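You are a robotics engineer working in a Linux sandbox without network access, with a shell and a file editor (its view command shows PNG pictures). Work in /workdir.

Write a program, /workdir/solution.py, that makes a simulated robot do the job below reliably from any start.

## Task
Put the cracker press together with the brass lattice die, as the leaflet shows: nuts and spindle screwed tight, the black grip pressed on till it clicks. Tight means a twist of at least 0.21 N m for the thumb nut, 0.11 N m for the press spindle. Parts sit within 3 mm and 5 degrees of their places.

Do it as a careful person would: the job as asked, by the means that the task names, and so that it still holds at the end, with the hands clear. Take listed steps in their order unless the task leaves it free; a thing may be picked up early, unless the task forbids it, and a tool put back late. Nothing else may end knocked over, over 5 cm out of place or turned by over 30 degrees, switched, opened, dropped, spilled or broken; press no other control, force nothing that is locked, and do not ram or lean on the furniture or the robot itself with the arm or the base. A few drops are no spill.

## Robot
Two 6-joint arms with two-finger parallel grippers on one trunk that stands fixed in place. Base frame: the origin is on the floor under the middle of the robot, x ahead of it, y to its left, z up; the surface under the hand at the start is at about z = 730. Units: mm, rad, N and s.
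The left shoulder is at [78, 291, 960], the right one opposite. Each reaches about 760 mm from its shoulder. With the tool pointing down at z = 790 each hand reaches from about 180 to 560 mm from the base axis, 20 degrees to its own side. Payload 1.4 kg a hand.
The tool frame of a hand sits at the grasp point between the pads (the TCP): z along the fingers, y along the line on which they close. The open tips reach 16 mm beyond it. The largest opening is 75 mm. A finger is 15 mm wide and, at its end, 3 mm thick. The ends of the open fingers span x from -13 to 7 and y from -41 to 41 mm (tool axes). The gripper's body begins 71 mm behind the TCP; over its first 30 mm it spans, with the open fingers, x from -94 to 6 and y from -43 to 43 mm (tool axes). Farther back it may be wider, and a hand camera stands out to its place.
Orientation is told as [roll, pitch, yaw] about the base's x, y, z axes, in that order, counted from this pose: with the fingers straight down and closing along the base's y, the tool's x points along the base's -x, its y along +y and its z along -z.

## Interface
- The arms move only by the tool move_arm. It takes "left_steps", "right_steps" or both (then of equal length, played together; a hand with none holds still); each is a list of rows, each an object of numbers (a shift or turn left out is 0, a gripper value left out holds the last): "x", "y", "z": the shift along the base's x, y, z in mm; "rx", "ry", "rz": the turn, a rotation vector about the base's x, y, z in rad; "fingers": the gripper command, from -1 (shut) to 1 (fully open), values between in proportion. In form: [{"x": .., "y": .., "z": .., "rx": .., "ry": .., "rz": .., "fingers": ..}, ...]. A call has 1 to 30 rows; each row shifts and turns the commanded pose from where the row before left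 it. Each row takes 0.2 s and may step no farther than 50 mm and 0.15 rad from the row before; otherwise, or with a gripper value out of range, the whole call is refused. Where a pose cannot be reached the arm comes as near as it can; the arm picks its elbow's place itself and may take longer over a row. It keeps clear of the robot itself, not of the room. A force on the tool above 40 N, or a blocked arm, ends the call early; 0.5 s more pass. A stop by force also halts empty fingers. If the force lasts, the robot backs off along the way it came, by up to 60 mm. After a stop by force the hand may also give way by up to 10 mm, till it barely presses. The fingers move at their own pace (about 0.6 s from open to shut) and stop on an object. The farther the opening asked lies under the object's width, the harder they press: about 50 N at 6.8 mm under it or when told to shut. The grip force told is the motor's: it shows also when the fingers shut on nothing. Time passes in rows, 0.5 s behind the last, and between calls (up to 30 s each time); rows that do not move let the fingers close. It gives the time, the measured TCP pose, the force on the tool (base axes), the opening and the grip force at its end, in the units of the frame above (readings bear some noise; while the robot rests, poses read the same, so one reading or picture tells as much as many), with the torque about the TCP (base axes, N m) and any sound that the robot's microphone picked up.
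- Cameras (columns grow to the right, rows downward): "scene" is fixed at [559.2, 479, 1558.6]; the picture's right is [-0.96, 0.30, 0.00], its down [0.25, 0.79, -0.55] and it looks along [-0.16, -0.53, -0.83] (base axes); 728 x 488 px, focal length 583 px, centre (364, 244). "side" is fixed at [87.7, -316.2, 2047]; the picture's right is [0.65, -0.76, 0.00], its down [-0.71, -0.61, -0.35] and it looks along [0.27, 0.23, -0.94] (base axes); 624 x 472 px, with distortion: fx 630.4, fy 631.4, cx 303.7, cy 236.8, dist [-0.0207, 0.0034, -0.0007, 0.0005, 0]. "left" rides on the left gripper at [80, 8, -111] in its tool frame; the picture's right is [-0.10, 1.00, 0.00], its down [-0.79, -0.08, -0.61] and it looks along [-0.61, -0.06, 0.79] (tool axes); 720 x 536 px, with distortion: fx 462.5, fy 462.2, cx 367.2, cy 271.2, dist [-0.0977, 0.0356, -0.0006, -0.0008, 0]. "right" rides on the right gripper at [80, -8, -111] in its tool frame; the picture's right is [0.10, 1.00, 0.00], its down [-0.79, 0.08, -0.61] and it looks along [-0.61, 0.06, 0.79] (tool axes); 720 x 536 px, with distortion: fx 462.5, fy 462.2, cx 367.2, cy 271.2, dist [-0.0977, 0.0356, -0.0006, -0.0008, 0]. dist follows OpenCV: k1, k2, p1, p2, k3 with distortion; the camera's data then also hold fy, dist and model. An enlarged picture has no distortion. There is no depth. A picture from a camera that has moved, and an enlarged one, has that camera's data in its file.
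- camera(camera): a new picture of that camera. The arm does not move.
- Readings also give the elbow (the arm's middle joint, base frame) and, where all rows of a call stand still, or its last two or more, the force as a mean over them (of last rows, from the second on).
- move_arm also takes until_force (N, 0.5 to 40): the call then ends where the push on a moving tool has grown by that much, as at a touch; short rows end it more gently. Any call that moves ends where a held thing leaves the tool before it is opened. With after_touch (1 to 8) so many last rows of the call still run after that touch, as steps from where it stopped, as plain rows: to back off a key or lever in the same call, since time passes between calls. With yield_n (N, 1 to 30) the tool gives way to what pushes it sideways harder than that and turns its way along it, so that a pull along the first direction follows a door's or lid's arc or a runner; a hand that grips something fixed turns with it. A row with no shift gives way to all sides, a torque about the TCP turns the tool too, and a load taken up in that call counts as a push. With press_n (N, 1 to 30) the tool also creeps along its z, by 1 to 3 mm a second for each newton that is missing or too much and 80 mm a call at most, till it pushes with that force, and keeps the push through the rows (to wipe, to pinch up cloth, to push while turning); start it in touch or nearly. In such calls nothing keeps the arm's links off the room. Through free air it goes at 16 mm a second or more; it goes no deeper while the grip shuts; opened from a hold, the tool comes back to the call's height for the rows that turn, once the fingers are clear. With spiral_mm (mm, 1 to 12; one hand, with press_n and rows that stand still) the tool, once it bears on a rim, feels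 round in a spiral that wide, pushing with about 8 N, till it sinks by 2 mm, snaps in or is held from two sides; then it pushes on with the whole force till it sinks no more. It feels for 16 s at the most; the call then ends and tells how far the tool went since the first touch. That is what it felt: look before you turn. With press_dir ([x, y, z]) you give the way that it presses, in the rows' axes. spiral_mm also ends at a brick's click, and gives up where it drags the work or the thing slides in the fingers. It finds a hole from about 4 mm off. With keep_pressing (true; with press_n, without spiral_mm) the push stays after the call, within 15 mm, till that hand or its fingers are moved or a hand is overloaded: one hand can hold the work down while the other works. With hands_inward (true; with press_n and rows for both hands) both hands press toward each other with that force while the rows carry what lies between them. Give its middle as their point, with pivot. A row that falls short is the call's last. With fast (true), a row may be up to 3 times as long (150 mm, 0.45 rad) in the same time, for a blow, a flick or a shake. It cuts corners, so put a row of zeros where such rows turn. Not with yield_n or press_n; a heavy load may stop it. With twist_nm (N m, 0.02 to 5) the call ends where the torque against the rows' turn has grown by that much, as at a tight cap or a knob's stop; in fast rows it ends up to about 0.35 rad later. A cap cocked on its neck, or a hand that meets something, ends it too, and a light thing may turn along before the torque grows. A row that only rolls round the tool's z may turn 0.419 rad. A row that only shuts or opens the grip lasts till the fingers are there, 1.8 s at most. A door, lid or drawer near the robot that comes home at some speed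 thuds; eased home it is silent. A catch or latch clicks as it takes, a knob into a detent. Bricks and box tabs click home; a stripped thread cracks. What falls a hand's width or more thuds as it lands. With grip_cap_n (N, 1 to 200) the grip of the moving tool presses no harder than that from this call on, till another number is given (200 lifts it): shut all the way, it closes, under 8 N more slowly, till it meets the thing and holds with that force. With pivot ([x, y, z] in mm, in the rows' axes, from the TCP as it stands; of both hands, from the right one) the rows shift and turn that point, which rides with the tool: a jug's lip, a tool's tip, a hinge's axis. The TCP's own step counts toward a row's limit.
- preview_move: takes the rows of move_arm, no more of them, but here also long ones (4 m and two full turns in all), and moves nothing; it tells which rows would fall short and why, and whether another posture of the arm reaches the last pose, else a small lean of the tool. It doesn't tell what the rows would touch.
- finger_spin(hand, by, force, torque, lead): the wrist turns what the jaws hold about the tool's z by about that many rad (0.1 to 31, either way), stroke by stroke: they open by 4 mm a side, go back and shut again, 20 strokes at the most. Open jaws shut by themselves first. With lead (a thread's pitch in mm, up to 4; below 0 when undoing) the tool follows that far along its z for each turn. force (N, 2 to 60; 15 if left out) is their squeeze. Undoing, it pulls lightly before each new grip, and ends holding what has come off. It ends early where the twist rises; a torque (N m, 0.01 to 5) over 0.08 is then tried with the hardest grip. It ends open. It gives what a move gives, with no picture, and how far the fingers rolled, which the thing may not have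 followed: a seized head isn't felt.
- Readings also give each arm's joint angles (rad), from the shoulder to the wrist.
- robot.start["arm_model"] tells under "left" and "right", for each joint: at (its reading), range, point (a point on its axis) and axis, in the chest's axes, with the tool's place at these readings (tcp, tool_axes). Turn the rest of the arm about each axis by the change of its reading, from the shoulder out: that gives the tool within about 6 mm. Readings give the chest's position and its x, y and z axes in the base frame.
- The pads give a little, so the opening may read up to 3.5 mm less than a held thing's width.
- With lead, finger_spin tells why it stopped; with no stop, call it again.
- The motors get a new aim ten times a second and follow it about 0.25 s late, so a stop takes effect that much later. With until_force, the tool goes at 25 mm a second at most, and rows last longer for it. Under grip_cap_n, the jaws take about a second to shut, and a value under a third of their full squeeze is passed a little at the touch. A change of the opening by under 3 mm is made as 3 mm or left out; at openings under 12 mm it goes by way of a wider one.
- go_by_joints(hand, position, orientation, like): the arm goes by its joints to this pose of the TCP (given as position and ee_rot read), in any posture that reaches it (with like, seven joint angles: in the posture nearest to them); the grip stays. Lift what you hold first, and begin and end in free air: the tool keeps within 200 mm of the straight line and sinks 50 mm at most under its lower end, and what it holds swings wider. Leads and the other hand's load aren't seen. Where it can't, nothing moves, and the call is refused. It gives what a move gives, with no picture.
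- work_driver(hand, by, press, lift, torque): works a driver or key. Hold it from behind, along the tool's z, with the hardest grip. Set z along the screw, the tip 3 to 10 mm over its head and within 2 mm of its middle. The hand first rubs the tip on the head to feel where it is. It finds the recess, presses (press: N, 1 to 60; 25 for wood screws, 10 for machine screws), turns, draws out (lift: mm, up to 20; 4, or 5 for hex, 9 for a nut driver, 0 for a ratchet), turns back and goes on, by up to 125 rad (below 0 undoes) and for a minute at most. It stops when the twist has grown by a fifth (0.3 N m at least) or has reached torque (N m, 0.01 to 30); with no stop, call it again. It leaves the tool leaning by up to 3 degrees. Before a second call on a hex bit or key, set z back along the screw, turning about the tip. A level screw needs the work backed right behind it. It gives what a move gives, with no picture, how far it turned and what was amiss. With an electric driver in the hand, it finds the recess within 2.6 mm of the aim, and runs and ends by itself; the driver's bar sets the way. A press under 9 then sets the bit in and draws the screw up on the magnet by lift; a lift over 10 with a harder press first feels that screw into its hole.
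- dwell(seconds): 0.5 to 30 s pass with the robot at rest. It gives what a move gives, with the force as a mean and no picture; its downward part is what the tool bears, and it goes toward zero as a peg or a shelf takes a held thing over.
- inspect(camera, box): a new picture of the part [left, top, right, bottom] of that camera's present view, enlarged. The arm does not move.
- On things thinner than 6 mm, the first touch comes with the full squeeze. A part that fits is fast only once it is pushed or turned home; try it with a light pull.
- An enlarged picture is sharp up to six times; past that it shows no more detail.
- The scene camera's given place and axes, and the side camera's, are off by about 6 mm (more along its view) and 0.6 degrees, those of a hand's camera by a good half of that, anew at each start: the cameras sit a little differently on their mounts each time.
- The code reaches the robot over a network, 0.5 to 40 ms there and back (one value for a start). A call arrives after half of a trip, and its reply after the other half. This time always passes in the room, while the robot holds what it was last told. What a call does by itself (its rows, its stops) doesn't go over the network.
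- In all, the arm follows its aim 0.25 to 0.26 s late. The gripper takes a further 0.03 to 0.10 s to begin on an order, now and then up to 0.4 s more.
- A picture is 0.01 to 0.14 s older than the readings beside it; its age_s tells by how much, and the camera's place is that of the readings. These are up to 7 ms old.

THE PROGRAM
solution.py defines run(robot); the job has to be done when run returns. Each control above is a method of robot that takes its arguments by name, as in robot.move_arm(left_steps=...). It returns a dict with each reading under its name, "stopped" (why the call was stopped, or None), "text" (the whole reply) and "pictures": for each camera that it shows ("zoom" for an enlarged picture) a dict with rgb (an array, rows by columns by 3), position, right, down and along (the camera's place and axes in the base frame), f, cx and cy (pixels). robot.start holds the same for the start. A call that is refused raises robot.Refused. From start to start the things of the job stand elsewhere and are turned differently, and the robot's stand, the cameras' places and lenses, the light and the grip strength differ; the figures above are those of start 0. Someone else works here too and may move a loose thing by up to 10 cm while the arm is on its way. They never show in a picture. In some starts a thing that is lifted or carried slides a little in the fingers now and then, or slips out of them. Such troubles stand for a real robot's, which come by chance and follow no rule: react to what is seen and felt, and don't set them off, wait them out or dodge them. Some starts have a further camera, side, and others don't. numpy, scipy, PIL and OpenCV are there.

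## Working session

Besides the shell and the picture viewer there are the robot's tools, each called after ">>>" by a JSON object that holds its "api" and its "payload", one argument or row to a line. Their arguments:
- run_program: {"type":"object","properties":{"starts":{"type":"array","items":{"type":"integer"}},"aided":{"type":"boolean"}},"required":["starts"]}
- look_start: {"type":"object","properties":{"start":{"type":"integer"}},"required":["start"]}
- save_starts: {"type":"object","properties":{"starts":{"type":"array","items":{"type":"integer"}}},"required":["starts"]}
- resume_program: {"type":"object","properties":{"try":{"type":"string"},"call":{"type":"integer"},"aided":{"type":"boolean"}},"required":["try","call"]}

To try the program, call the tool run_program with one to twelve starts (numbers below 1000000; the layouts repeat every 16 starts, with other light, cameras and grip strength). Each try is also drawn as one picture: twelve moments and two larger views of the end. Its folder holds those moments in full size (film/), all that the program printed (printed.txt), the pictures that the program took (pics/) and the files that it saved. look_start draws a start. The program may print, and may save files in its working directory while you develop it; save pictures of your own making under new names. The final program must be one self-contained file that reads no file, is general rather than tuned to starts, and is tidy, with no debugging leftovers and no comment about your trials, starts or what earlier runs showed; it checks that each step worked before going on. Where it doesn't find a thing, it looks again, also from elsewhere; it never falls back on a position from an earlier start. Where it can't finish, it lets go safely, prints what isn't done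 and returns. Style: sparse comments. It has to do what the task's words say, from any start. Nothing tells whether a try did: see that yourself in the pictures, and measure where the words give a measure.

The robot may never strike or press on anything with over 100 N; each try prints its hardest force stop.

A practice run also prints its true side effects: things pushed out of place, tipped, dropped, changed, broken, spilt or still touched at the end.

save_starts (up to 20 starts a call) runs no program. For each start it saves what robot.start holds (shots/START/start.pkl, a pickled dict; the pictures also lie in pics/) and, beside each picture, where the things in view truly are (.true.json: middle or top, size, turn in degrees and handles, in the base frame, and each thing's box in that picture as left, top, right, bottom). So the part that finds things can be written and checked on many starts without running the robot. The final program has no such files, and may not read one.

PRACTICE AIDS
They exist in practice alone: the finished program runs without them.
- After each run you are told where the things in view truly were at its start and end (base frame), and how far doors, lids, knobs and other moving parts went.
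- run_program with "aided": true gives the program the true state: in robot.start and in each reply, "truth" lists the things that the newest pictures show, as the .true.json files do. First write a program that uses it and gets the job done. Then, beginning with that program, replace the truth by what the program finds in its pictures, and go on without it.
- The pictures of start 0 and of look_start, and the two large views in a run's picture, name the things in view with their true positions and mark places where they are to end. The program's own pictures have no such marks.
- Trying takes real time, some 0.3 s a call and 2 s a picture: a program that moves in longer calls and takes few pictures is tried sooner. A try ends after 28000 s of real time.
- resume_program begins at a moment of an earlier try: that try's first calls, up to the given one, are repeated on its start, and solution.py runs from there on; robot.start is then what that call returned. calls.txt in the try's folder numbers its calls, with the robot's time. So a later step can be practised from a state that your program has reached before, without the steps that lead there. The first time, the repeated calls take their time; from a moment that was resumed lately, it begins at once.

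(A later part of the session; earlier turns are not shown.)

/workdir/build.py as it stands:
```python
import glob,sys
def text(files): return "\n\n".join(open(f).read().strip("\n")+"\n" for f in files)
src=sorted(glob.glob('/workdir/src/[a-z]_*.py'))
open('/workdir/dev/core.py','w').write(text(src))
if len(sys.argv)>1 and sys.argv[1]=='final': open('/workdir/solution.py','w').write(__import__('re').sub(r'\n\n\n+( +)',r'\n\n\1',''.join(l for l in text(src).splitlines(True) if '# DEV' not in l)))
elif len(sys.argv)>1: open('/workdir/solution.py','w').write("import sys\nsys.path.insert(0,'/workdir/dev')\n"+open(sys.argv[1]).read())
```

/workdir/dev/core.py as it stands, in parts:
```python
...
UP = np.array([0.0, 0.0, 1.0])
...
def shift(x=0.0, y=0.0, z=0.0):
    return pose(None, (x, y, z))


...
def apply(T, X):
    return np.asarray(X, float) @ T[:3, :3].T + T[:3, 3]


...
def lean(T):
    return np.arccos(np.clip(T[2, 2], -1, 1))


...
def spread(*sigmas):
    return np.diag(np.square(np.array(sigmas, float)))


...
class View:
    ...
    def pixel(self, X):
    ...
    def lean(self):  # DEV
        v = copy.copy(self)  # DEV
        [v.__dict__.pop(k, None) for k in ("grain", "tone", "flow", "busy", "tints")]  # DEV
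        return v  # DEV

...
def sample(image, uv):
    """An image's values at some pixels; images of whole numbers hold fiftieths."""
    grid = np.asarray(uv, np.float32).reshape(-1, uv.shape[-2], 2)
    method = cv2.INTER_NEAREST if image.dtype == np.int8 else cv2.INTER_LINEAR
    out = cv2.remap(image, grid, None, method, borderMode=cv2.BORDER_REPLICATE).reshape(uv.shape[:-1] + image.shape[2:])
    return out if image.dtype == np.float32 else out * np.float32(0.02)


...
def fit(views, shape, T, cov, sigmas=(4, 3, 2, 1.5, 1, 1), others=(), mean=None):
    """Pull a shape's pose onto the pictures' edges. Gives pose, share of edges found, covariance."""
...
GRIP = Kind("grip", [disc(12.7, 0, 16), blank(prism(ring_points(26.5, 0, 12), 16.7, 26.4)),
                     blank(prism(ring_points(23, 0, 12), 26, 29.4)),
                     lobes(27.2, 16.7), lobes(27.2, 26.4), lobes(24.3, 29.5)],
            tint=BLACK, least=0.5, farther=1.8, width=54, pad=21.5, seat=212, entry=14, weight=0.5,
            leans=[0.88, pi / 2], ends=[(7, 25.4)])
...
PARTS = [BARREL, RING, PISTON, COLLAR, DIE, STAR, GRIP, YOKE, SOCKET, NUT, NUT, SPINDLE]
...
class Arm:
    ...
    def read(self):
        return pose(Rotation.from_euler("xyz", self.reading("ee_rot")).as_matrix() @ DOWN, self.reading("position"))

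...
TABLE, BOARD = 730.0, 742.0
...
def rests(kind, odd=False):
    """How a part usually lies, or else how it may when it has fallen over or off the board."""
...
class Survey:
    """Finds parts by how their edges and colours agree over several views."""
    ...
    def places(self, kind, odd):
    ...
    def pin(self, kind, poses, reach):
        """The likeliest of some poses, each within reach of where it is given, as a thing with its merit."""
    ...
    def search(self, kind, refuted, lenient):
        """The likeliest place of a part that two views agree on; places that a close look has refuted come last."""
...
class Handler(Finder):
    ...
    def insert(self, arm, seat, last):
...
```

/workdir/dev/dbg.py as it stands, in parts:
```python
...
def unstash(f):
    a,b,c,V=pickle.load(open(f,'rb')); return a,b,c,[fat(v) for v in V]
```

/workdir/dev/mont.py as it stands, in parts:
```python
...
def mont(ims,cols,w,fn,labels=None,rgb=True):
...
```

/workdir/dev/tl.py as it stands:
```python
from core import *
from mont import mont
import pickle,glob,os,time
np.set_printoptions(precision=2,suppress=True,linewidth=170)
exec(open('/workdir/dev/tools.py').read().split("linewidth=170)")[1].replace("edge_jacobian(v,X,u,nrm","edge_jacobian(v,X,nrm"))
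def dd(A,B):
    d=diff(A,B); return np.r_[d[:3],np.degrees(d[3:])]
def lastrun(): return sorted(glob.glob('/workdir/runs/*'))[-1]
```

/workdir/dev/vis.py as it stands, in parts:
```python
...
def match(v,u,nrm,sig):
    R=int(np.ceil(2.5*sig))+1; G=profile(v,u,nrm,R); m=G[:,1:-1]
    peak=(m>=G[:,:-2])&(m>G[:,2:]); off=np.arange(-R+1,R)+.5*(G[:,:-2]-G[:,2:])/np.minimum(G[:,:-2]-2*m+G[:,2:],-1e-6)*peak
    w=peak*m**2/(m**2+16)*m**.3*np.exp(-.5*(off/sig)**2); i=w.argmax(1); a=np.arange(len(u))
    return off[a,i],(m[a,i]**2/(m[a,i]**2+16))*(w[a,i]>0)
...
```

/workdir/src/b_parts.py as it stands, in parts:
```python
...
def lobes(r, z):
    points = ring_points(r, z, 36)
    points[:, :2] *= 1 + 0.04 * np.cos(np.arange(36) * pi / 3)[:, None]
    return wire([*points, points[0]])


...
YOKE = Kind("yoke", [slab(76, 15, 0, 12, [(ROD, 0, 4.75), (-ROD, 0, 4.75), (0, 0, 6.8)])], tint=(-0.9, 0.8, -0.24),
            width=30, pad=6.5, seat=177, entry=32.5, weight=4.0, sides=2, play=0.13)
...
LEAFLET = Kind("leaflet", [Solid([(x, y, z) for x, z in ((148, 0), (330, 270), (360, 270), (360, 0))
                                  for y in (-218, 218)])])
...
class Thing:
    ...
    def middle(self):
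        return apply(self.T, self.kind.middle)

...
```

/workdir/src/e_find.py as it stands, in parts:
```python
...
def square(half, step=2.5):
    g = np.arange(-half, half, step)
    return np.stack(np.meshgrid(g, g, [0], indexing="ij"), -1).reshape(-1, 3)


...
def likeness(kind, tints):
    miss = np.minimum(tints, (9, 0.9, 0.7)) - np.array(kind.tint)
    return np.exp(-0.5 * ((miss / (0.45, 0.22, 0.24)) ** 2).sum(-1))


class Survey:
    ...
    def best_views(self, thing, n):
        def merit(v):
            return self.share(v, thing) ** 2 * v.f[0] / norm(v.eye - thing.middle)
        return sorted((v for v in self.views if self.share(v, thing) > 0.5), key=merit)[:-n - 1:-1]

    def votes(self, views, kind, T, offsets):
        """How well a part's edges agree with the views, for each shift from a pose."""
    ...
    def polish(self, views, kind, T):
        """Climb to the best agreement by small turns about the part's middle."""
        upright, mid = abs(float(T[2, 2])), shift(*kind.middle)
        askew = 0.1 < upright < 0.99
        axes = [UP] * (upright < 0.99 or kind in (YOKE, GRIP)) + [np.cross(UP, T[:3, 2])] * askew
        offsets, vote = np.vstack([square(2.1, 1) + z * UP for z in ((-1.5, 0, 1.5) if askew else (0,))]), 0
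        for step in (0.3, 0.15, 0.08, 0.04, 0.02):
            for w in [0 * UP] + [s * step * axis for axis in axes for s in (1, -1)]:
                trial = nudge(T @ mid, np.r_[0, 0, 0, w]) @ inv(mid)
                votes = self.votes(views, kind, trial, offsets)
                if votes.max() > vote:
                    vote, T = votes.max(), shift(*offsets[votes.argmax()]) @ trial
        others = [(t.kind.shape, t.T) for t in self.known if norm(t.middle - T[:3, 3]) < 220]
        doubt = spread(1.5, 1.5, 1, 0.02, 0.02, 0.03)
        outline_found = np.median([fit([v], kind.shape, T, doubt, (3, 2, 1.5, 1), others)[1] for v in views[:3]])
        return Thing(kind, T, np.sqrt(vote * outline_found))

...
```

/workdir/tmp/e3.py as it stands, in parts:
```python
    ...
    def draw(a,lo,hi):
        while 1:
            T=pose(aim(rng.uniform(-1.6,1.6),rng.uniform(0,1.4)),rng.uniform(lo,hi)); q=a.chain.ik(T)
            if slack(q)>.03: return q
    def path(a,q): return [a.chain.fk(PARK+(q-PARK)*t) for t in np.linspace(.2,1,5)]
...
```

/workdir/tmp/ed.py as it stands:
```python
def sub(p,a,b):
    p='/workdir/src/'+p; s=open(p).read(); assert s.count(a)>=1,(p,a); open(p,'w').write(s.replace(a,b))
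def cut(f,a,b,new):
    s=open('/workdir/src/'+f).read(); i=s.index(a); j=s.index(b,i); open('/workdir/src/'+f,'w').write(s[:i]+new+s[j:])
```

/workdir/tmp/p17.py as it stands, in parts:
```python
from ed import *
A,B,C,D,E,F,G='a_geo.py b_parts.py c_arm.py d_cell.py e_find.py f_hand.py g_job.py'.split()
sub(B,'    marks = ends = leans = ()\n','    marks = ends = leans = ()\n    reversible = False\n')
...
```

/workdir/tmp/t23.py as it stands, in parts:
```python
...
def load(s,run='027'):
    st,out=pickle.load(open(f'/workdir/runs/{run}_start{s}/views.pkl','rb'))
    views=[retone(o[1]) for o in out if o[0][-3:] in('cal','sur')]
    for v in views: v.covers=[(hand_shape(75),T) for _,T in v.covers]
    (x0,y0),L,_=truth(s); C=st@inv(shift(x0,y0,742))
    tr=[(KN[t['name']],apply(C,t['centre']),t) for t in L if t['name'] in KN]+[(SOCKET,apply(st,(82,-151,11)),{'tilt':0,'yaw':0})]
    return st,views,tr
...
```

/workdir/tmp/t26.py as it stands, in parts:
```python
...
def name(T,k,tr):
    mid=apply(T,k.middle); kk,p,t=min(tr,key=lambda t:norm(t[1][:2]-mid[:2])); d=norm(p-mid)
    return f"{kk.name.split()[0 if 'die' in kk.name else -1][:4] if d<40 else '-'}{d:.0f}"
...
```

```bash
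cd /workdir; sed -n 85,431p src/a_geo.py
```

```text
def lean(T):
    return np.arccos(np.clip(T[2, 2], -1, 1))


def wrap(a, period=2 * np.pi):
    return (a + period / 2) % period - period / 2


def spread(*sigmas):
    return np.diag(np.square(np.array(sigmas, float)))


# ---------------------------------------------------------------- shapes


class Solid:
    """A convex body (cylinder about z, or polytope) with bores along z, and the edges it shows."""

    def __init__(self, points, lines=(), circle=None, holes=(), opaque=True):
        self.points = np.array(points, float)
        self.lines, self.circle, self.holes, self.opaque = list(lines), circle, holes, opaque
        self.z = self.points[:, 2].min(), self.points[:, 2].max()
        self.centre = self.points.mean(0)
        self.radius = norm(self.points - self.centre, axis=1).max() + 2
        if circle:
            self.planes = np.array([[0, 0, -1, self.z[0]], [0, 0, 1, -self.z[1]]])
        elif opaque:
            self.planes = np.unique(ConvexHull(self.points).equations.round(5), axis=0)

    def blocks(self, P, D, far, skin):
        along = D @ self.planes[:, :3].T
        t = -(P @ self.planes[:, :3].T + self.planes[:, 3] + skin) / np.where(abs(along) < 1e-9, 1e-9, along)
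        a = np.maximum(np.where(along <= -1e-9, t, 0).max(1), 0)
        b = np.minimum(np.where(along > -1e-9, t, 1e9).min(1), far)
        if self.circle:
            lo, hi = tube_span(P, D, *self.circle[:2], self.circle[2] - skin)
            a, b = np.maximum(a, lo), np.minimum(b, hi)
        hit = b > a
        for x, y, r in self.holes:
            lo, hi = tube_span(P, D, x, y, r + skin)
            hit &= (lo > a) | (hi < b)
        return hit

    def skin(self, spacing):
        """Points all over the surface."""
        out = []
        for a, b, c in self.points[ConvexHull(self.points).simplices]:
            n = int(max(norm(a - b), norm(b - c), norm(c - a)) / spacing * 1.5) + 1
            i, j = np.triu_indices(n + 1)
            out.append(a + np.outer(i / n, b - a) + np.outer((n - j) / n, c - a))
        out = np.vstack([self.points, *out])
        return out[np.unique(np.round(out / spacing), axis=0, return_index=True)[1]]

    def distance(self, P):
        d = (self.planes[:, :3] @ P.T + self.planes[:, 3:]).max(0)
        if self.circle:
            e = np.hypot(P[:, 0] - self.circle[0], P[:, 1] - self.circle[1]) - self.circle[2]
            d = np.where((d > 0) & (e > 0), np.hypot(d, e), np.maximum(d, e))
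        for x, y, r in self.holes:
            d = np.maximum(d, r - np.hypot(P[:, 0] - x, P[:, 1] - y))
        return d


def tube_span(P, D, x, y, r):
    o = P[:, :2] - (x, y)
    a, b = (D[:, :2] ** 2).sum(1) + 1e-12, (o * D[:, :2]).sum(1)
    q = b * b - a * ((o * o).sum(1) - r * r)
    w = np.sqrt(np.maximum(q, 0))
    return np.where(q > 0, (-b - w) / a, 1e9), np.where(q > 0, (-b + w) / a, -1e9)


def ring_points(r, z, n, x=0.0, y=0.0, phase=0.0):
    t = phase + np.arange(n) * 2 * np.pi / n
    return np.c_[x + r * np.cos(t), y + r * np.sin(t), np.full(n, z)]


def disc(r, z0, z1, bore=0.0, x=0.0, y=0.0):
    points = np.vstack([ring_points(r, z, 16, x, y) for z in (z0, z1)])
    return Solid(points, circle=(x, y, r), holes=[(x, y, bore)] if bore else [])


def prism(corners, z0, z1, holes=()):
    low, top = ([(*c[:2], z) for c in corners] for z in (z0, z1))
    lines = [(f[i - 1], f[i]) for f in (low, top) for i in range(len(f))] + list(zip(low, top))
    return Solid(low + top, lines, holes=holes)


def slab(hx, hy, z0, z1, holes=(), x=0.0, y=0.0):
    return prism([(x + hx, y + hy), (x - hx, y + hy), (x - hx, y - hy), (x + hx, y - hy)], z0, z1, holes)


def blank(solid):
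    """A body that hides others but whose own edges are too soft to go by."""
    solid.lines = []
    return solid


def wire(points):
    return Solid(points, zip(points[:-1], points[1:]), opaque=False)


def outline(shape, eye, density):
    """Points and tangents on the edges that a shape may show to the eye."""
    P, D, lines = [], [], []
    for s in shape:
        lines += s.lines
        if s.circle:
            x, y, r = s.circle
            mid, half = atan2(eye[1] - y, eye[0] - x), acos(r / max(r, hypot(eye[0] - x, eye[1] - y)))
            lines += [[(x + r * cos(t), y + r * sin(t), z) for z in s.z] for t in (mid - half, mid + half)]
        for (x, y, r), z in itertools.product([*s.holes, s.circle] if s.circle else s.holes, s.z):
            n = max(12, int(2 * pi * r * density))
            P.append(ring_points(r, z, n, x, y))
            D.append(ring_points(1, 0, n, phase=pi / 2))
    a, b = np.array(lines, float).transpose(1, 0, 2)
    length = norm(b - a, axis=1)
    n = np.maximum(1, (length * density).astype(int))
    i = np.repeat(np.arange(len(n)), n)
    t = (np.arange(len(i)) - (np.cumsum(n) - n)[i] + 0.5) / n[i]
    return np.vstack([*P, a[i] + t[:, None] * (b - a)[i]]), np.vstack([*D, (b - a)[i] / length[i, None]])


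def hidden(shape, T, X, eye, skin):
    P = (X - T[:3, 3]) @ T[:3, :3]
    D = (eye - X) @ T[:3, :3]
    far = norm(D, axis=1)
    D /= far[:, None]
    out = np.zeros(len(P), bool)
    for s in shape:
        way = s.centre - P
        if s.opaque and ((way ** 2).sum(1) - np.einsum("ij,ij->i", way, D) ** 2 < s.radius ** 2).any():
            out |= s.blocks(P, D, far, skin)
    return out


def finger_edges(gap):
    outer = [(7, 3.9, 11), (7, 5.2, 4), (7, 6.5, -4), (7, 10.4, -18.3), (7, 15.2, -30), (7, 19.4, -40.3)]
    inner = [(3, 0, 16), (-3, 0, 16), (-5.6, 0, 14.4), (-19.7, 0, -0.2), (-32.8, 0.6, -15.2)]
    return [wire([(x, s * (gap / 2 + y), z) for x, y, z in line]) for s in (1, -1) for line in (outer, inner)]


@lru_cache(maxsize=None)
def hand_shape(gap):
    levels = [(16, 3.3, (5, -4)), (11, 4, (7, -9)), (-5, 6.7, (7, -24)),
              (-42, 20.5, (7, -59)), (-55, 25, (7, -94)), (-68, 25, (7, -94))]
    pieces = [[(x, y, z) for z, thick, xs in piece for x in xs for y in (0, thick if x > -70 else 16)]
              for piece in (levels[:3], levels[2:4], levels[3:])]
    fingers = [Solid([(x, s * (gap / 2 + y), z) for x, y, z in piece]) for piece in pieces for s in (1, -1)]
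    return fingers + [slab(50, 43, -88, -60, x=-44), disc(30, -180, -88, x=-44)]


@lru_cache(maxsize=None)
def hand_cloud(gap):
    extras = [slab(16, 24, -130, -96, x=82), slab(35, 12, -125, -105, x=35), slab(12, 18, -120, -88, x=-82)]
    return np.vstack([s.skin(4 if s.z[1] > -50 else 7 if s.z[1] > -90 else 10) for s in hand_shape(gap) + extras])


# ---------------------------------------------------------------- pictures


class View:
    def __init__(self, picture, T=None):
        self.rgb = picture["rgb"]
        self.h, self.w = self.rgb.shape[:2]
        axes = np.array([picture[k] for k in ("right", "down", "along")]).T
        self.T = squared(pose(axes, picture["position"])) if T is None else T
        self.f = np.array([picture["f"], picture.get("fy", picture["f"])])
        self.c = np.array([picture["cx"], picture["cy"]]) - 0.5
        self.dist = np.array(picture.get("dist", np.zeros(5)), float)
        self.covers = []

    @cached_property
    def tone(self):
        return (50 * cv2.GaussianBlur(16 * np.sqrt(self.rgb.astype(np.float32) + 8), (0, 0), 0.7)).astype(np.int16)

    @property
    def eye(self):
        return self.T[:3, 3]

    def pixel(self, X):
        C = (np.asarray(X) - self.eye) @ self.T[:3, :3]
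        x, y = (np.clip(C[..., i] / np.maximum(C[..., 2], 1), -1.5, 1.5) for i in (0, 1))
        k1, k2, p1, p2, k3 = self.dist
        r = x * x + y * y
        g = 1 + r * (k1 + r * (k2 + r * k3))
        return np.stack([x * g + 2 * p1 * x * y + p2 * (r + 2 * x * x),
                         y * g + p1 * (r + 2 * y * y) + 2 * p2 * x * y], -1) * self.f + self.c

    def ray(self, uv):
        K = np.array([[self.f[0], 0, self.c[0]], [0, self.f[1], self.c[1]], [0, 0, 1]])
        n = cv2.undistortPoints(np.asarray(uv, float).reshape(-1, 1, 2), K, self.dist).reshape(-1, 2)
        return np.c_[n, np.ones(len(n))] @ self.T[:3, :3].T

    def on_level(self, uv, z):
        d = self.ray(uv)
        return self.eye + d * ((z - self.eye[2]) / d[:, 2])[:, None]

    def inside(self, uv, margin=3):
        return (uv > margin).all(-1) & (uv < (self.w - 1 - margin, self.h - 1 - margin)).all(-1)

    def showing(self, mask):
        """The same view with a mask in place of the picture."""
        v = copy.copy(self)
        v.__dict__.pop("grain", None)
        v.tone = (2500 * cv2.GaussianBlur(mask.astype(np.float32), (0, 0), 1)).astype(np.int16)[..., None].repeat(3, 2)
        return v

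    def lean(self):  # DEV
        v = copy.copy(self)  # DEV
        [v.__dict__.pop(k, None) for k in ("grain", "tone", "flow", "busy", "tints")]  # DEV
        return v  # DEV

    def paint(self, shape, T, scale=1.0):
        mask = np.zeros((int(self.h * scale), int(self.w * scale)), np.uint8)
        for s in shape:
            if s.opaque:
                uv = np.round(self.pixel(apply(T, s.points)) * scale * 8).astype(np.int32)
                cv2.fillConvexPoly(mask, cv2.convexHull(uv), 1, 8, 3)
        return mask

    def covered(self):
        mask = np.zeros((self.h, self.w), np.uint8)
        for shape, T in self.covers:
            mask |= self.paint(shape, T)
        return cv2.dilate(mask, np.ones((5, 5)))

    @cached_property
    def grain(self):
        """Edge strength and direction (as a doubled angle) at each pixel."""
        gx, gy = (cv2.Sobel(self.tone, cv2.CV_32F, *order) / 400 for order in ((1, 0), (0, 1)))
        a, b, c = (np.einsum("ijk,ijk->ij", u, v) for u, v in ((gx, gx), (gy, gy), (gx, gy)))
        return np.dstack([a - b, 2 * c]) / (a + b + 12)[..., None]

    def red(self):
        r, g, b = cv2.split(cv2.GaussianBlur(self.rgb.astype(np.float32), (0, 0), 1) + 4)
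        return (r > 2.1 * g) & (b > 0.7 * g)


def packed(image):
    return np.clip(np.round(50 * image), -127, 127).astype(np.int8)


def sample(image, uv):
    """An image's values at some pixels; images of whole numbers hold fiftieths."""
    grid = np.asarray(uv, np.float32).reshape(-1, uv.shape[-2], 2)
    method = cv2.INTER_NEAREST if image.dtype == np.int8 else cv2.INTER_LINEAR
    out = cv2.remap(image, grid, None, method, borderMode=cv2.BORDER_REPLICATE).reshape(uv.shape[:-1] + image.shape[2:])
    return out if image.dtype == np.float32 else out * np.float32(0.02)


def bare_edges(view, shape, T, step):
    """Edge points that the shape itself does not hide: in space, in the picture, and their normals there."""
    eye = apply(inv(T), view.eye)
    P, D = outline(shape, eye, min(2.0, view.f[0] / norm(eye) / step))
    X = apply(T, P)
    ok = ~hidden(shape, T, X, view.eye, 0.15)
    uv = view.pixel(X[ok])
    t = view.pixel(X[ok] + 0.1 * D[ok] @ T[:3, :3].T) - uv
    return X[ok], uv, t[:, ::-1] * (-1, 1) / (norm(t, axis=1)[:, None] + 1e-12)


def visible_edges(view, shape, T, others=(), step=4.0):
    X, uv, normal = bare_edges(view, shape, T, step)
    ok = view.inside(uv) & (norm(X - view.eye, axis=1) > 70)
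    for other, at in [*others, *view.covers]:
        ok[ok] = ~hidden(other, at, X[ok], view.eye, -0.7)
    return X[ok], uv[ok], normal[ok]


def nearest_edges(view, uv, normal, sigma):
    """For each point: how far along its normal the likeliest picture edge lies, and how clear it is."""
    reach = int(np.ceil(2.5 * sigma)) + 1
    grid = uv[:, None] + np.arange(-reach - 1, reach + 2)[None, :, None] * normal[:, None]
    side = np.c_[normal[:, 1], -normal[:, 0]][:, None]
    line = sum(sample(view.tone, grid + a * side) for a in (-1.2, 0, 1.2)) / 3
    G = norm(line[:, 2:] - line[:, :-2], axis=2) / 2
    left, mid, right = G[:, :-2], G[:, 1:-1], G[:, 2:]
    peak = (mid >= left) & (mid > right)
    off = np.arange(1 - reach, reach) + peak * 0.5 * (left - right) / np.minimum(left - 2 * mid + right, -1e-6)
    clear = peak * mid ** 2 / (mid ** 2 + 16)
    pick = np.arange(len(uv)), (clear * mid ** 0.3 * np.exp(-0.5 * (off / sigma) ** 2)).argmax(1)
    return off[pick], clear[pick]


def pixel_jacobian(view, X, origin):
    G = np.stack([(view.pixel(X + 0.05 * e) - view.pixel(X)) / 0.05 for e in np.eye(3)], 2)
    return np.concatenate([G, np.cross((X - origin)[:, None], G)], 2)


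def edge_jacobian(view, X, normal, origin):
    return (pixel_jacobian(view, X, origin) * normal[..., None]).sum(1)


def fit(views, shape, T, cov, sigmas=(4, 3, 2, 1.5, 1, 1), others=(), mean=None):
    """Pull a shape's pose onto the pictures' edges. Gives pose, share of edges found, covariance."""
    mean = T if mean is None else mean
    prior = inv(cov)
    score, H = 0.0, np.zeros((6, 6))
    for sigma in sigmas:
        rows = []
        for v in views:
            X, uv, normal = visible_edges(v, shape, T, others)
            if len(X) >= 6:
                rows.append((edge_jacobian(v, X, normal, T[:3, 3]), *nearest_edges(v, uv, normal, sigma)))
        if not rows:
            return T, 0.0, cov
        A, off, clear = (np.concatenate(c) for c in zip(*rows))
        d, pull = np.zeros(6), prior @ diff(T, mean)
        for _ in range(5):
            w = clear / (1 + ((off - A @ d) / (0.6 * sigma)) ** 2) ** 2 / (2 * sigma ** 2)
            H = (A * w[:, None]).T @ A
            d = np.linalg.solve(H + prior, A.T @ (w * off) - pull)
        T = nudge(T, d)
        score = float(np.sum(clear * (abs(off - A @ d) < 1)) / (len(off) + 8))
    return T, score, inv(H + prior)


def locate(view, shape, T, cov, others=(), tries=4):
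    """Like fit, but searches all poses that the covariance allows."""
    X, uv, normal = visible_edges(view, shape, T, others)
    if len(X) < 12:
        return T, 0.0, cov
    X, uv, normal = (a[::len(X) // 160 + 1] for a in (X, uv, normal))
    J, root = pixel_jacobian(view, X, T[:3, 3]), np.linalg.cholesky(cov)
    _, sizes, axes = np.linalg.svd((J @ root).reshape(-1, 6) / np.sqrt(len(X)), full_matrices=False)
    step = 2.5
    while np.prod(2 * np.floor(3 * sizes / step) + 1) > 12000:
        step *= 1.15
    steps = [np.arange(-n, n + 1) * step for n in np.floor(3 * sizes / step)]
    grid = np.stack(np.meshgrid(*steps), -1).reshape(-1, 6)
    grid = grid[norm(grid / sizes, axis=1) < 3.4]
    moves = (grid / sizes) @ axes @ root.T
    field = sample(cv2.GaussianBlur(view.grain, (0, 0), 0.55 * step), uv + np.einsum("nij,mj->mni", J, moves))
    merit = np.einsum("mni,ni->m", field, doubled(normal)) * np.exp(-0.02 * ((grid / sizes) ** 2).sum(1))
    sigmas = [*np.geomspace(step, 1, int(3.5 * np.log(step)) + 2), 1]
    found, least = [], 0.7 * merit.max()
    while len(found) < tries and merit.max() >= least and np.isfinite(merit.max()) or not found:
        i = merit.argmax()
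        found.append(fit([view], shape, nudge(T, moves[i]), cov, sigmas, others, T))
        merit[norm(grid - grid[i], axis=1) < 1.8 * step] = -np.inf
    return max(found, key=lambda f: f[1] - 0.003 * diff(f[0], T) @ np.linalg.solve(cov, diff(f[0], T)))


def doubled(normal):
    return np.stack([normal[..., 0] ** 2 - normal[..., 1] ** 2, 2 * normal[..., 0] * normal[..., 1]], -1)
```

```bash
cd /workdir/tmp; cat > t41.py <<'E'
import sys; sys.path.insert(0,'/workdir/dev')
from dbg import *
ims=[]
for f in ('057_start2/s0734_examine','057_start3/s0902_examine'):
    stand,fixed,loose,V=unstash(f'/workdir/runs/{f}.pkl'); g=loose[0]
    for v in V[:3]:
        T,s,_=fit([v],GRIP.shape,g.T,spread(1.5,1.5,1,.02,.02,.03),(3,2,1.5,1))
        uv=v.pixel(g.middle).astype(int); im=draw(v,[(GRIP.shape,T)],4,None,.6); x,y=uv*4; print(f,s)
        ims.append(im[max(y-260,0):y+260,max(x-260,0):x+260])
mont(ims,3,500,'/workdir/tmp/a.png',['']*9)
E
python3 t41.py
```

```text
057_start2/s0734_examine 0.43142440915107727
057_start2/s0734_examine 0.42822039127349854
057_start2/s0734_examine 0.4061640501022339
057_start3/s0902_examine 0.4980667233467102
057_start3/s0902_examine 0.4452003836631775
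057_start3/s0902_examine 0.518132746219635
```

View /workdir/tmp/a.png

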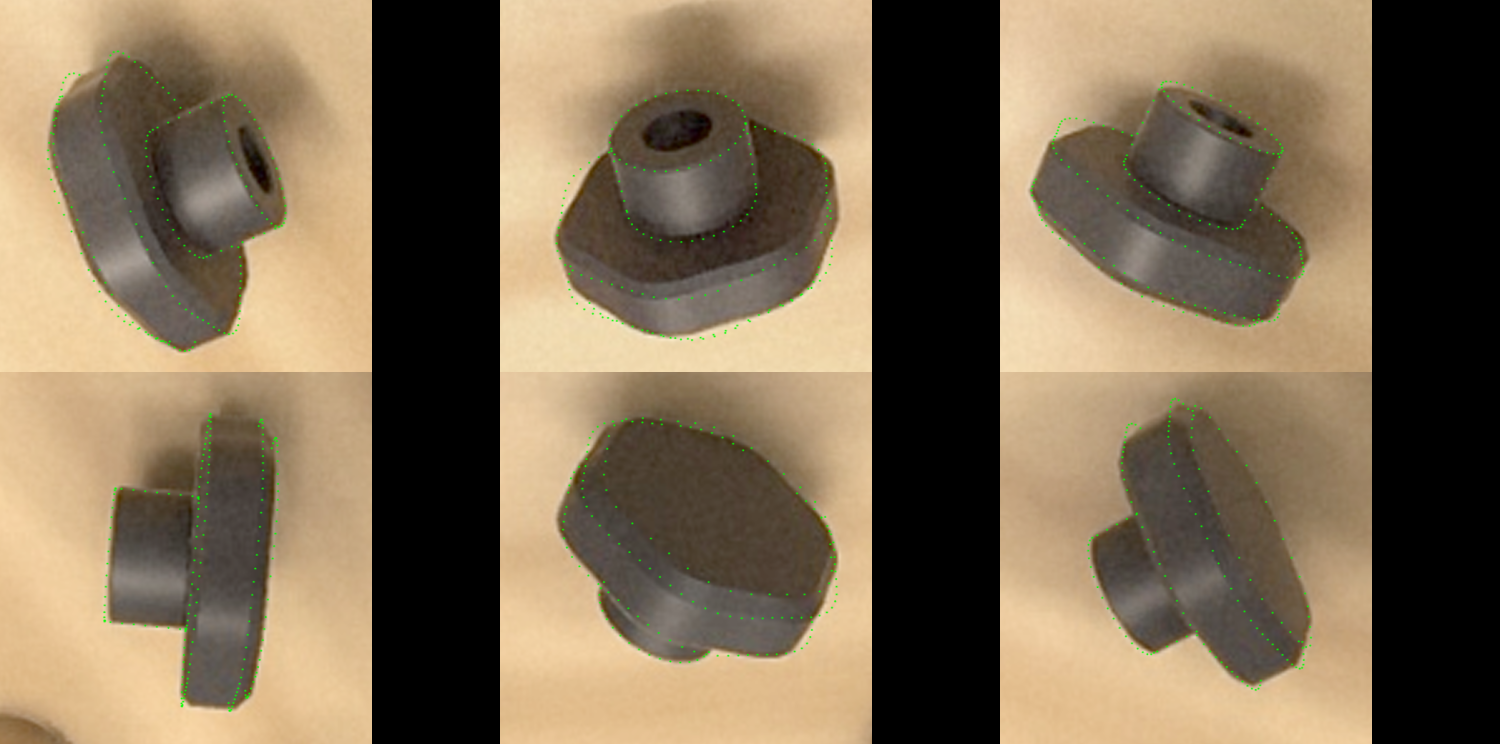

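```bash
cd /workdir; cp -r src src_bak10; cd tmp; cat > t42.py <<'E'
import os; os.environ['OPENBLAS_NUM_THREADS']='1'
import sys; sys.path.insert(0,'/workdir/dev')
from dbg import *
cv2.setNumThreads(1)
def last(run,kind,tag='examine'):
    for f in sorted(glob.glob(f'/workdir/runs/{run}/s*_{tag}.pkl')):
        a,b,c,V=pickle.load(open(f,'rb'))
        if c[0].kind is GRIP: yield f
for run in ('057_start1','057_start2','057_start3','057_start5','057_start11','055_start116','057_start0','057_start4'):
  for f in last(run,GRIP):
    stand,fixed,loose,V=unstash(f); g=loose[0]
    if not V: continue
    S=Survey(V,stand[:3,3],[t for t in fixed+loose[1:] if t.kind is not LEAFLET and t.kind is not GRIP])
    poses=[shift(*g.middle[:2],BOARD)@T for T in rests(GRIP)+rests(GRIP,True)]
    t=S.pin(GRIP,poses,8); print(f[14:],round(g.merit,2),round(float(t.merit),2),int(np.degrees(lean(t.T))),np.round(t.middle-g.middle))
E
python3 t42.py; python3 - <<'E'
from ed import *
sub('b_parts.py','points[:, :2] *= 1 + 0.04 * np.cos','points[:, :2] *= 1 - 0.04 * np.cos')
E
cd ..; python3 build.py; cd tmp; echo; python3 t42.py
```

```text
057_start1/s0653_examine.pkl 0.81 0.81 0 [-0. -0.  0.]
057_start1/s0701_examine.pkl 0.65 0.61 45 [-1. -1.  2.]
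057_start2/s0661_examine.pkl 0.85 0.86 0 [0. 0. 0.]
057_start2/s0710_examine.pkl 0.83 0.83 180 [-0. -0.  0.]
057_start2/s0734_examine.pkl 0.36 0.33 90 [-0. -0.  1.]
057_start3/s0600_examine.pkl 0.8 0.78 0 [-0.  0.  0.]
057_start3/s0902_examine.pkl 0.43 0.43 90 [ 0. -1.  0.]
057_start5/s0583_examine.pkl 0.8 0.82 0 [-0. -0.  0.]
057_start5/s0699_examine.pkl 0.47 0.48 90 [0. 0. 0.]
057_start11/s0613_examine.pkl 0.87 0.89 0 [-0.  0.  0.]
057_start11/s0659_examine.pkl 0.81 0.81 180 [-0. -0.  0.]
057_start11/s0690_examine.pkl 0.53 0.54 90 [-0.  0.  0.]
055_start116/s1428_examine.pkl 0.7 0.69 180 [-1. -1.  0.]
055_start116/s1457_examine.pkl 0.51 0.48 90 [-0. -0.  1.]
057_start0/s0667_examine.pkl 0.87 0.88 0 [0. 0. 0.]
057_start4/s0617_examine.pkl 0.84 0.87 0 [0. 0. 0.]

057_start1/s0653_examine.pkl 0.81 0.83 0 [0. 0. 0.]
057_start1/s0701_examine.pkl 0.65 0.45 46 [-0. -0.  0.]
057_start2/s0661_examine.pkl 0.85 0.84 0 [-0. -0.  0.]
057_start2/s0710_examine.pkl 0.83 0.83 180 [-0. -0.  0.]
057_start2/s0734_examine.pkl 0.36 0.34 90 [-0. -0.  1.]
057_start3/s0600_examine.pkl 0.8 0.79 0 [-1.  0.  0.]
057_start3/s0902_examine.pkl 0.43 0.41 90 [0. 0. 0.]
057_start5/s0583_examine.pkl 0.8 0.79 0 [0. 0. 0.]
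057_start5/s0699_examine.pkl 0.47 0.49 90 [0. 0. 0.]
057_start11/s0613_examine.pkl 0.87 0.88 0 [-0.  0.  0.]
057_start11/s0659_examine.pkl 0.81 0.81 180 [-0. -0.  0.]
057_start11/s0690_examine.pkl 0.53 0.55 90 [-0.  0.  0.]
055_start116/s1428_examine.pkl 0.7 0.67 180 [-0. -0.  0.]
055_start116/s1457_examine.pkl 0.51 0.51 90 [-1.  0.  1.]
057_start0/s0667_examine.pkl 0.87 0.88 0 [-0. -0.  0.]
057_start4/s0617_examine.pkl 0.84 0.81 0 [-0. -0.  0.]
```

```bash
cd /workdir; cp src_bak10/b_parts.py src/; cd tmp; python3 - <<'E'
from ed import *
sub('e_find.py','''        axes = [UP] * (upright < 0.99 or kind in (YOKE, GRIP)) + [np.cross(UP, T[:3, 2])] * askew
''','''        axes = [UP] * (upright < 0.99) + [np.cross(UP, T[:3, 2])] * askew + [T[:3, 2]] * (kind in (YOKE, GRIP))
''')
E
cd ..; python3 build.py; cd tmp; cat >> t42.py <<'E'
    views=S.best_views(t,5); 
    print('     vote',round(float(S.votes(views,GRIP,t.T,square(2.1,1)).max()),2),'fit',[round(fit([v],GRIP.shape,t.T,spread(1.5,1.5,1,.02,.02,.03),(3,2,1.5,1))[1],2) for v in views[:3]],'tint',np.round(np.median([np.median(sample(v.tints,v.pixel(apply(t.T,GRIP.core))),axis=0) for v in views],axis=0),2))
E
python3 t42.py
```

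```text
057_start1/s0653_examine.pkl 0.81 0.81 0 [-0. -0.  0.]
     vote 1.11 fit [0.59] tint [-0.96 -0.16 -0.32]
057_start1/s0701_examine.pkl 0.65 0.74 45 [-1. -0.  0.]
     vote 0.99 fit [0.6, 0.69, 0.71] tint [-1.22 -0.16 -0.32]
057_start2/s0661_examine.pkl 0.85 0.86 0 [0. 0. 0.]
     vote 1.12 fit [0.78] tint [-0.66 -0.14 -0.32]
057_start2/s0710_examine.pkl 0.83 0.78 180 [-0. -0.  0.]
     vote 1.11 fit [0.53, 0.63, 0.68] tint [-1.15 -0.12 -0.3 ]
057_start2/s0734_examine.pkl 0.36 0.42 89 [-0. -0.  1.]
     vote 0.8 fit [0.52, 0.49, 0.65] tint [-1.46 -0.04 -0.25]
057_start3/s0600_examine.pkl 0.8 0.78 0 [-0.  0.  0.]
     vote 0.96 fit [0.64] tint [-0.98 -0.16 -0.3 ]
057_start3/s0902_examine.pkl 0.43 0.47 90 [0. 0. 0.]
     vote 0.77 fit [0.53, 0.53, 0.54] tint [-1.42 -0.12 -0.3 ]
057_start5/s0583_examine.pkl 0.8 0.82 0 [-0. -0.  0.]
     vote 1.06 fit [0.64] tint [-0.96 -0.16 -0.32]
057_start5/s0699_examine.pkl 0.47 0.53 90 [0. 0. 0.]
     vote 0.63 fit [0.55, 0.4, 0.49] tint [-1.13 -0.16 -0.34]
057_start11/s0613_examine.pkl 0.87 0.89 0 [-0.  0.  0.]
     vote 1.13 fit [0.73] tint [-0.8  -0.16 -0.34]
057_start11/s0659_examine.pkl 0.81 0.81 180 [-0. -0.  0.]
     vote 1.16 fit [0.58, 0.71, 0.6] tint [-1.06 -0.16 -0.32]
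057_start11/s0690_examine.pkl 0.53 0.57 90 [-0. -0.  0.]
     vote 0.81 fit [0.43, 0.47, 0.48] tint [-1.16 -0.14 -0.3 ]
055_start116/s1428_examine.pkl 0.7 0.69 180 [-1. -1.  0.]
     vote 1.0 fit [0.56, 0.54, 0.55] tint [-1.15 -0.16 -0.32]
055_start116/s1457_examine.pkl 0.51 0.54 90 [-0. -0.  1.]
     vote 0.82 fit [0.5, 0.52, 0.47] tint [-1.28 -0.1  -0.3 ]
057_start0/s0667_examine.pkl 0.87 0.88 0 [0. 0. 0.]
     vote 1.15 fit [0.69] tint [-0.9  -0.16 -0.34]
057_start4/s0617_examine.pkl 0.84 0.87 0 [0. 0. 0.]
     vote 1.15 fit [0.67] tint [-0.92 -0.14 -0.32]
```

```bash
cd /workdir/tmp; python3 - <<'E'
from ed import *
sub('e_find.py','np.minimum(tints, (9, 0.9, 0.7))','np.clip(tints, (-1.05, -9, -9), (9, 0.9, 0.7))')
E
cd ..; python3 build.py; cd tmp; python3 t42.py | grep -v vote; cat t34.py
```

```text
057_start1/s0653_examine.pkl 0.81 0.81 0 [-0. -0.  0.]
057_start1/s0701_examine.pkl 0.65 0.81 45 [-1. -0.  0.]
057_start2/s0661_examine.pkl 0.85 0.86 0 [0. 0. 0.]
057_start2/s0710_examine.pkl 0.83 0.82 180 [-0. -0.  0.]
057_start2/s0734_examine.pkl 0.36 0.59 89 [-0. -0.  1.]
057_start3/s0600_examine.pkl 0.8 0.78 0 [-0.  0.  0.]
057_start3/s0902_examine.pkl 0.43 0.63 90 [0. 0. 0.]
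057_start5/s0583_examine.pkl 0.8 0.82 0 [-0. -0.  0.]
057_start5/s0699_examine.pkl 0.47 0.54 90 [0. 0. 0.]
057_start11/s0613_examine.pkl 0.87 0.89 0 [-0.  0.  0.]
057_start11/s0659_examine.pkl 0.81 0.81 180 [-0. -0.  0.]
057_start11/s0690_examine.pkl 0.53 0.6 90 [-0. -0.  0.]
055_start116/s1428_examine.pkl 0.7 0.72 180 [-1. -1.  0.]
055_start116/s1457_examine.pkl 0.51 0.62 90 [-0. -0.  1.]
057_start0/s0667_examine.pkl 0.87 0.88 0 [0. 0. 0.]
057_start4/s0617_examine.pkl 0.84 0.87 0 [0. 0. 0.]
from t26 import *
for d in sorted(glob.glob(f'/workdir/runs/{sys.argv[1]}_*')):
    s=int(d.split('start')[1]); fs=sorted(glob.glob(d+'/s*_survey.pkl'))
    if not fs: continue
    st,fixed,loose,V=pickle.load(open(fs[0],'rb'))
    (x0,y0),L,_=truth(s); C=st@inv(shift(x0,y0,742))
    tr=[(KN[t['name']],apply(C,t['centre']),t) for t in L if t['name'] in KN]+[(SOCKET,apply(st,(82,-151,11)),{})]
    print(s,len(fs),*[f"{t.merit:.2f}:{name(t.T,t.kind,tr)}"+(f"/{np.degrees(lean(t.T)):.0f}" if lean(t.T)>.1 else '') for t in loose], np.round(np.degrees(rotvec(st[:3,:3])[2]),1))
```

```bash
cd /workdir/tmp; cat > t43.py <<'E'
import os; os.environ['OPENBLAS_NUM_THREADS']='1'
import sys; sys.path.insert(0,'/workdir/dev')
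from dbg import *
cv2.setNumThreads(1)
for f in sys.argv[1:]:
    stand,fixed,loose,V=unstash(f); c=stand[:3,3]
    S=Survey(V,c,fixed); missing=list((Counter(PARTS)-Counter(t.kind.plain for t in fixed)).elements()); out=[]
    for k in missing:
        t=S.search(k,(),False); old=[o for o in loose if o.kind.plain is k]
        if not t: out.append(f'{k.name[-6:]}:NONE'+('!' if old else '')); continue
        d=min([norm(o.middle-t.middle) for o in old] or [99])
        out.append(f'{t.merit:.2f}'+('' if d<5 else f':{k.name[-6:]}{np.round(t.middle-c).astype(int)}/{np.degrees(lean(t.T)):.0f}'))
    print(f[8:],*out,flush=True)
E
R=../runs; first=$(for d in $R/057_* $R/052_* $R/047_*; do ls $d/s*_survey.pkl | head -1; done)
(python3 t43.py $(echo "$first" | awk 'NR%2') $R/057_start2/s0{758,792,826}_survey.pkl > o1.txt &  python3 t43.py $(echo "$first" | awk 'NR%2==0') $R/057_start3/s0{644,678,712}_survey.pkl $R/057_start5/s06*_survey.pkl > o2.txt; wait); cat o1.txt o2.txt
```

```text
057_start0/s0040_survey.pkl 0.76 0.98 0.81 0.76 0.74 0.69 0.84 0.92 0.74 0.71 0.68 0.52
057_start11/s0040_survey.pkl 0.77 0.98 0.86 0.79 0.67 0.67 0.82 0.89 0.75 0.76 0.69 0.49
057_start3/s0040_survey.pkl 0.61 1.06 0.80 0.82 0.65 0.71 0.85 0.93 0.64 0.77 0.72 0.48
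057_start5/s0040_survey.pkl 0.69 0.99 0.84 0.80 0.81 0.61 0.74 0.84 0.74 0.71 0.66 0.52
052_start65/s0040_survey.pkl 0.75 0.92 0.85 0.87 0.66 0.68 0.76 0.87 0.72 0.76 0.58 0.49
052_start72/s0040_survey.pkl 0.76 1.05 0.85 0.79 0.79 0.65 0.80 yoke:NONE 0.76 0.67 0.66 0.57
047_start64/s0040_survey.pkl 0.79 1.00 0.81 0.77 0.74 0.71 0.85 0.90 0.80 0.75 0.64 0.49
047_start66/s0040_survey.pkl 0.73 0.94 0.82 0.82 0.72 0.67 0.84 0.98 0.77 0.76 0.65 0.49
047_start71/s0040_survey.pkl 0.75 0.98 0.86 0.77 0.75 0.64 0.86 0.82 0.68 0.74 0.67 0.50
047_start76/s0040_survey.pkl 0.81 0.94 0.76 0.76 0.68 0.77 0.85 0.88 0.75 0.53 0.54 0.46
047_start80/s0040_survey.pkl 0.76 0.97 0.83 0.80 0.72 0.71 0.83 0.91 0.78 0.75 0.68 0.50
047_start87/s0040_survey.pkl 0.76 1.04 0.84 0.80 0.71 0.64 0.85 0.83 0.77 0.77 mb nut:NONE! 0.51
057_start2/s0758_survey.pkl 0.80 grip:NONE 0.66 0.50
057_start2/s0792_survey.pkl 0.74 grip:NONE 0.70 0.55
057_start2/s0826_survey.pkl 0.88 grip:NONE 0.75 0.48
057_start1/s0040_survey.pkl 0.74 1.04 0.86 0.85 0.64 0.66 0.73 0.91 0.73 0.79 mb nut:NONE! 0.50
057_start2/s0040_survey.pkl 0.80 0.97 0.83 0.80 0.74 0.72 0.82 0.95 0.76 0.73 0.71 0.49
057_start4/s0040_survey.pkl 0.86 0.95 0.80 0.78 0.70 0.72 0.85 0.86 0.81 0.78 0.76 0.49
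057_start6/s0040_survey.pkl 0.88 0.91 0.80 0.76 0.74 0.69 0.78 0.99 0.76 0.69 0.65 0.45
052_start71/s0040_survey.pkl 0.78 0.99 0.86 0.79 0.65 0.67 0.88 0.81 0.74 0.73 0.64 0.50
052_start76/s0040_survey.pkl 0.80 0.95 0.76 0.78 0.68 0.77 0.86 0.85 0.74 0.49 0.58 0.47
047_start65/s0040_survey.pkl 0.74 0.96 0.86 0.85 0.64 0.66 0.77 0.86 0.72 0.78 0.55 0.46
047_start68/s0040_survey.pkl 0.79 0.95 0.79 0.85 0.73 0.69 0.84 0.89 0.76 0.72 0.69 0.39
047_start72/s0040_survey.pkl 0.76 1.08 0.82 0.79 0.79 0.70 0.82 yoke:NONE 0.79 0.69 0.67 0.57
047_start78/s0040_survey.pkl 0.76 0.94 0.79 0.78 0.66 0.67 0.81 0.94 0.75 0.63 0.44 0.53
047_start84/s0040_survey.pkl 0.81 1.02 0.78 0.85 0.71 0.71 0.78 0.89 0.77 0.78 0.75 0.43
047_start88/s0040_survey.pkl 0.77 1.03 0.84 0.79 0.75 0.70 0.80 0.82 0.72 0.68 0.63 0.53
057_start3/s0644_survey.pkl 0.83 0.58:grip[  -5 -194   26]/90 0.71 0.53
057_start3/s0678_survey.pkl 0.74 grip:NONE 0.73 0.54
057_start3/s0712_survey.pkl 0.83 grip:NONE 0.75 0.56
057_start5/s0625_survey.pkl 0.77 0.58:grip[-103 -251   26]/90 0.67 0.44
057_start5/s0659_survey.pkl 0.70 0.56:grip[-103 -252   26]/90 0.67 0.47
057_start5/s0693_survey.pkl 0.86 0.55 0.70 0.48
```

```bash
cd /workdir/tmp; cat > t44.py <<'E'
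import os; os.environ['OPENBLAS_NUM_THREADS']='1'
import sys; sys.path.insert(0,'/workdir/dev')
from dbg import *
cv2.setNumThreads(1)
kind=getattr(core,sys.argv[1])
for f in sys.argv[2:]:
    stand,fixed,loose,V=unstash(f); c=stand[:3,3]
    mine=[t for t in loose if t.kind.plain is kind][-1:]
    S=Survey(V,c,fixed+[t for t in loose if t not in mine]); print(f,len(V),[(round(float(t.merit),2),np.round(t.middle-c),round(np.degrees(lean(t.T)))) for t in mine])
    for odd in (False,True):
        poses=rests(kind)+rests(kind,True)*odd; out=[]
        for p in S.places(kind,odd):
            t=S.pin(kind,[shift(*p)@T for T in poses],6 if len(poses)==1 else .45*kind.size)
            out.append(f'{np.round(p-c)[:2].astype(int)}>{np.round(t.middle-c).astype(int)}/{np.degrees(lean(t.T)):.0f}:{t.merit:.2f}')
        print('  ',odd,*out)
E
R=../runs; python3 t44.py GRIP $R/057_start2/s0{758,792,826}_survey.pkl $R/057_start3/s0{678,712}_survey.pkl > o1.txt & python3 t44.py NUT $R/057_start1/s0040_survey.pkl $R/047_start87/s0040_survey.pkl > o2.txt; wait; cat o1.txt o2.txt
```

```text
../runs/057_start2/s0758_survey.pkl 8 []
   False [-145  250]>[-145  250   15]/0:0.00 [ -88 -182]>[ -88 -180   15]/0:0.24 [-42  85]>[-42  85  15]/0:0.00 [-105  280]>[-107  283   15]/0:0.06
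   True [ -70 -180]>[ -81 -181   26]/90:0.54 [-32 345]>[  4 340  14]/90:0.37 [-200   28]>[-212   20   14]/90:0.21 [-200   72]>[-213   90   26]/90:0.18 [ -40 -430]>[ -20 -411    1]/50:0.25 [ 82 338]>[108 327  14]/91:0.53
../runs/057_start2/s0792_survey.pkl 24 []
   False [-145  245]>[-145  245   15]/0:0.00 [ -88 -192]>[ -87 -193   15]/0:0.14 [158 270]>[165 270  15]/0:0.03 [-50  70]>[-50  70  15]/0:0.00
   True [ -72 -180]>[ -81 -183   26]/90:0.56 [-200   28]>[-191   30   14]/90:0.21 [-200  152]>[-212  187   14]/89:0.28 [ -42 -440]>[ -54 -459   -2]/51:0.10 [-200 -192]>[-192 -205   14]/90:0.20 [-200  218]>[-213  212   26]/90:0.21
../runs/057_start2/s0826_survey.pkl 40 []
   False [-145  252]>[-145  252   15]/0:0.00 [ -82 -180]>[ -87 -182   15]/0:0.20 [  38 -360]>[  51 -367   15]/0:0.02 [158 270]>[165 278  15]/0:0.03 [-50  70]>[-50  70  15]/0:0.00
   True [ -72 -188]>[ -81 -182   26]/90:0.58 [-200   28]>[-198   28   14]/90:0.22 [-32 358]>[-17 334   3]/60:0.15 [ 82 338]>[ 83 314  14]/93:0.12 [130 358]>[157 342  14]/85:0.27 [ -32 -428]>[  -2 -406    7]/63:0.28
../runs/057_start3/s0678_survey.pkl 24 []
   False [-140  245]>[-140  245   15]/0:0.00 [ -12 -192]>[ -20 -201   15]/0:0.12 [ 143 -290]>[ 144 -290   15]/0:0.03 [ -82 -158]>[ -82 -158   15]/0:0.00 [-175 -292]>[-174 -296   15]/0:0.04 [  48 -288]>[  49 -288   15]/0:0.02
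   True [   8 -185]>[  -6 -194   26]/90:0.53 [-200  -10]>[-199  -36   14]/90:0.20 [-200  -80]>[-196  -65   26]/92:0.17 [ -52 -445]>[ -30 -448    3]/0:0.03 [-200  185]>[-206  152   14]/90:0.10 [-200 -302]>[-213 -284   26]/90:0.23
../runs/057_start3/s0712_survey.pkl 40 []
   False [-140  255]>[-140  255   15]/0:0.00 [ -10 -190]>[ -13 -191   15]/0:0.14 [-138  228]>[-138  228   15]/0:0.00 [  33 -360]>[  38 -370   15]/0:0.01 [ -85 -152]>[ -85 -152   15]/0:0.00 [-48  60]>[-48  60  15]/0:0.00
   True [ -42 -428]>[ -21 -404   10]/56:0.18 [-200   -8]>[-204  -30   14]/90:0.21 [  10 -188]>[  -6 -194   26]/90:0.46 [ 90 332]>[111 325  14]/87:0.20 [-38 332]>[-61 304  14]/89:0.10 [-200  185]>[-191  188   26]/90:0.16
../runs/057_start1/s0040_survey.pkl 18 [(0.84, array([-150., -113.,    7.]), 0)]
   False [-150 -112]>[-150 -113    7]/0:0.80 [ -88 -245]>[ -88 -245    7]/0:0.00 [-130  220]>[-130  220    7]/0:0.00 [  25 -290]>[  25 -290    7]/0:0.00 [-55 248]>[-55 248   7]/0:0.00 [ 80 240]>[ 80 240   7]/0:0.00
   True [-150 -115]>[-150 -113    7]/0:0.81 [  72 -422]>[  71 -413    4]/51:0.23 [-160 -310]>[-162 -317    1]/33:0.73
../runs/047_start87/s0040_survey.pkl 18 [(0.79, array([ -83., -268.,    7.]), 0)]
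   False [ -82 -268]>[ -83 -268    7]/0:0.78 [ -25 -255]>[ -25 -255    7]/0:0.00 [ -12 -182]>[ -12 -182    7]/0:0.00 [-60 240]>[-60 240   7]/0:0.00 [-155  242]>[-155  242    7]/0:0.00 [ 52 260]>[ 52 260   7]/0:0.00
   True [ -88 -265]>[ -83 -267    7]/0:0.78 [-150 -315]>[-149 -318   -5]/39:0.77 [  90 -428]>[ 108 -415    7]/45:0.10
```

```bash
cd /workdir; cat > tmp/tiltstat.py <<'E'
import glob,re,sys,collections
import numpy as np
S=collections.defaultdict(list)
for f in sorted(glob.glob('/workdir/runs/*/log.txt')):
    n=int(f.split('/')[3][:3])
    if n<40: continue
    L=open(f).read().split('\n'); cur=None
    for i,l in enumerate(L):
        m=re.match(r'  load (.*?) (-?[\d.]+) (-?[\d.]+) ',l)
        if m: cur=m.group(1); sc=m.group(3)
        if l.startswith('    err'):
            v=[float(x) for x in re.search(r'\[(.*?)\]',l).group(1).split()]
            t=(v[3]**2+v[4]**2)**.5; S[cur].append(t)
            if t>8.5:
                nxt=[x[:75] for x in L[i+1:i+25] if x.startswith(('    err','TROUBLE','  seated'))][:2]
                print(f.split('/')[3],cur,np.round(v[:3]),round(t),sc,'->',*[x.strip()[:50] for x in nxt])
for k,v in S.items(): print(k,len(v),np.round(np.percentile(v,[50,90,97,100]),1))
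E
python3 tmp/tiltstat.py | tail -60
```

```text
057_start6 sealing ring [2. 0. 9.] 19 0.52 -> err [-1.08  0.29 -7.41  0.25 -0.    0.32] [0.9 0.7 seated sealing ring 0.21 [-0.26  0.51 -4.42 -0.92 
057_start6 sealing ring [ 0.  1. 10.] 16 0.49 -> err [ 1.67  0.66  5.17 -0.38 -1.23 -0.4 ] [-1.3 -0 err [ 4.05  1.25  1.23  0.02 -3.57  0.09] [3.  2.1
lattice die 105 [0.2 0.5 0.8 1.2]
sealing ring 98 [ 0.5  2.5  5.4 18.7]
barrel 130 [0.4 0.7 1.  1.2]
piston 96 [0.4 0.7 1.  2.2]
collar 150 [0.4 1.  1.2 1.4]
yoke 120 [0.6 1.2 1.5 2.3]
thumb nut 247 [0.6 1.  1.3 2.4]
spindle 83 [0.9 2.1 3.3 6.9]
grip 78 [0.6 1.2 1.6 1.8]
```

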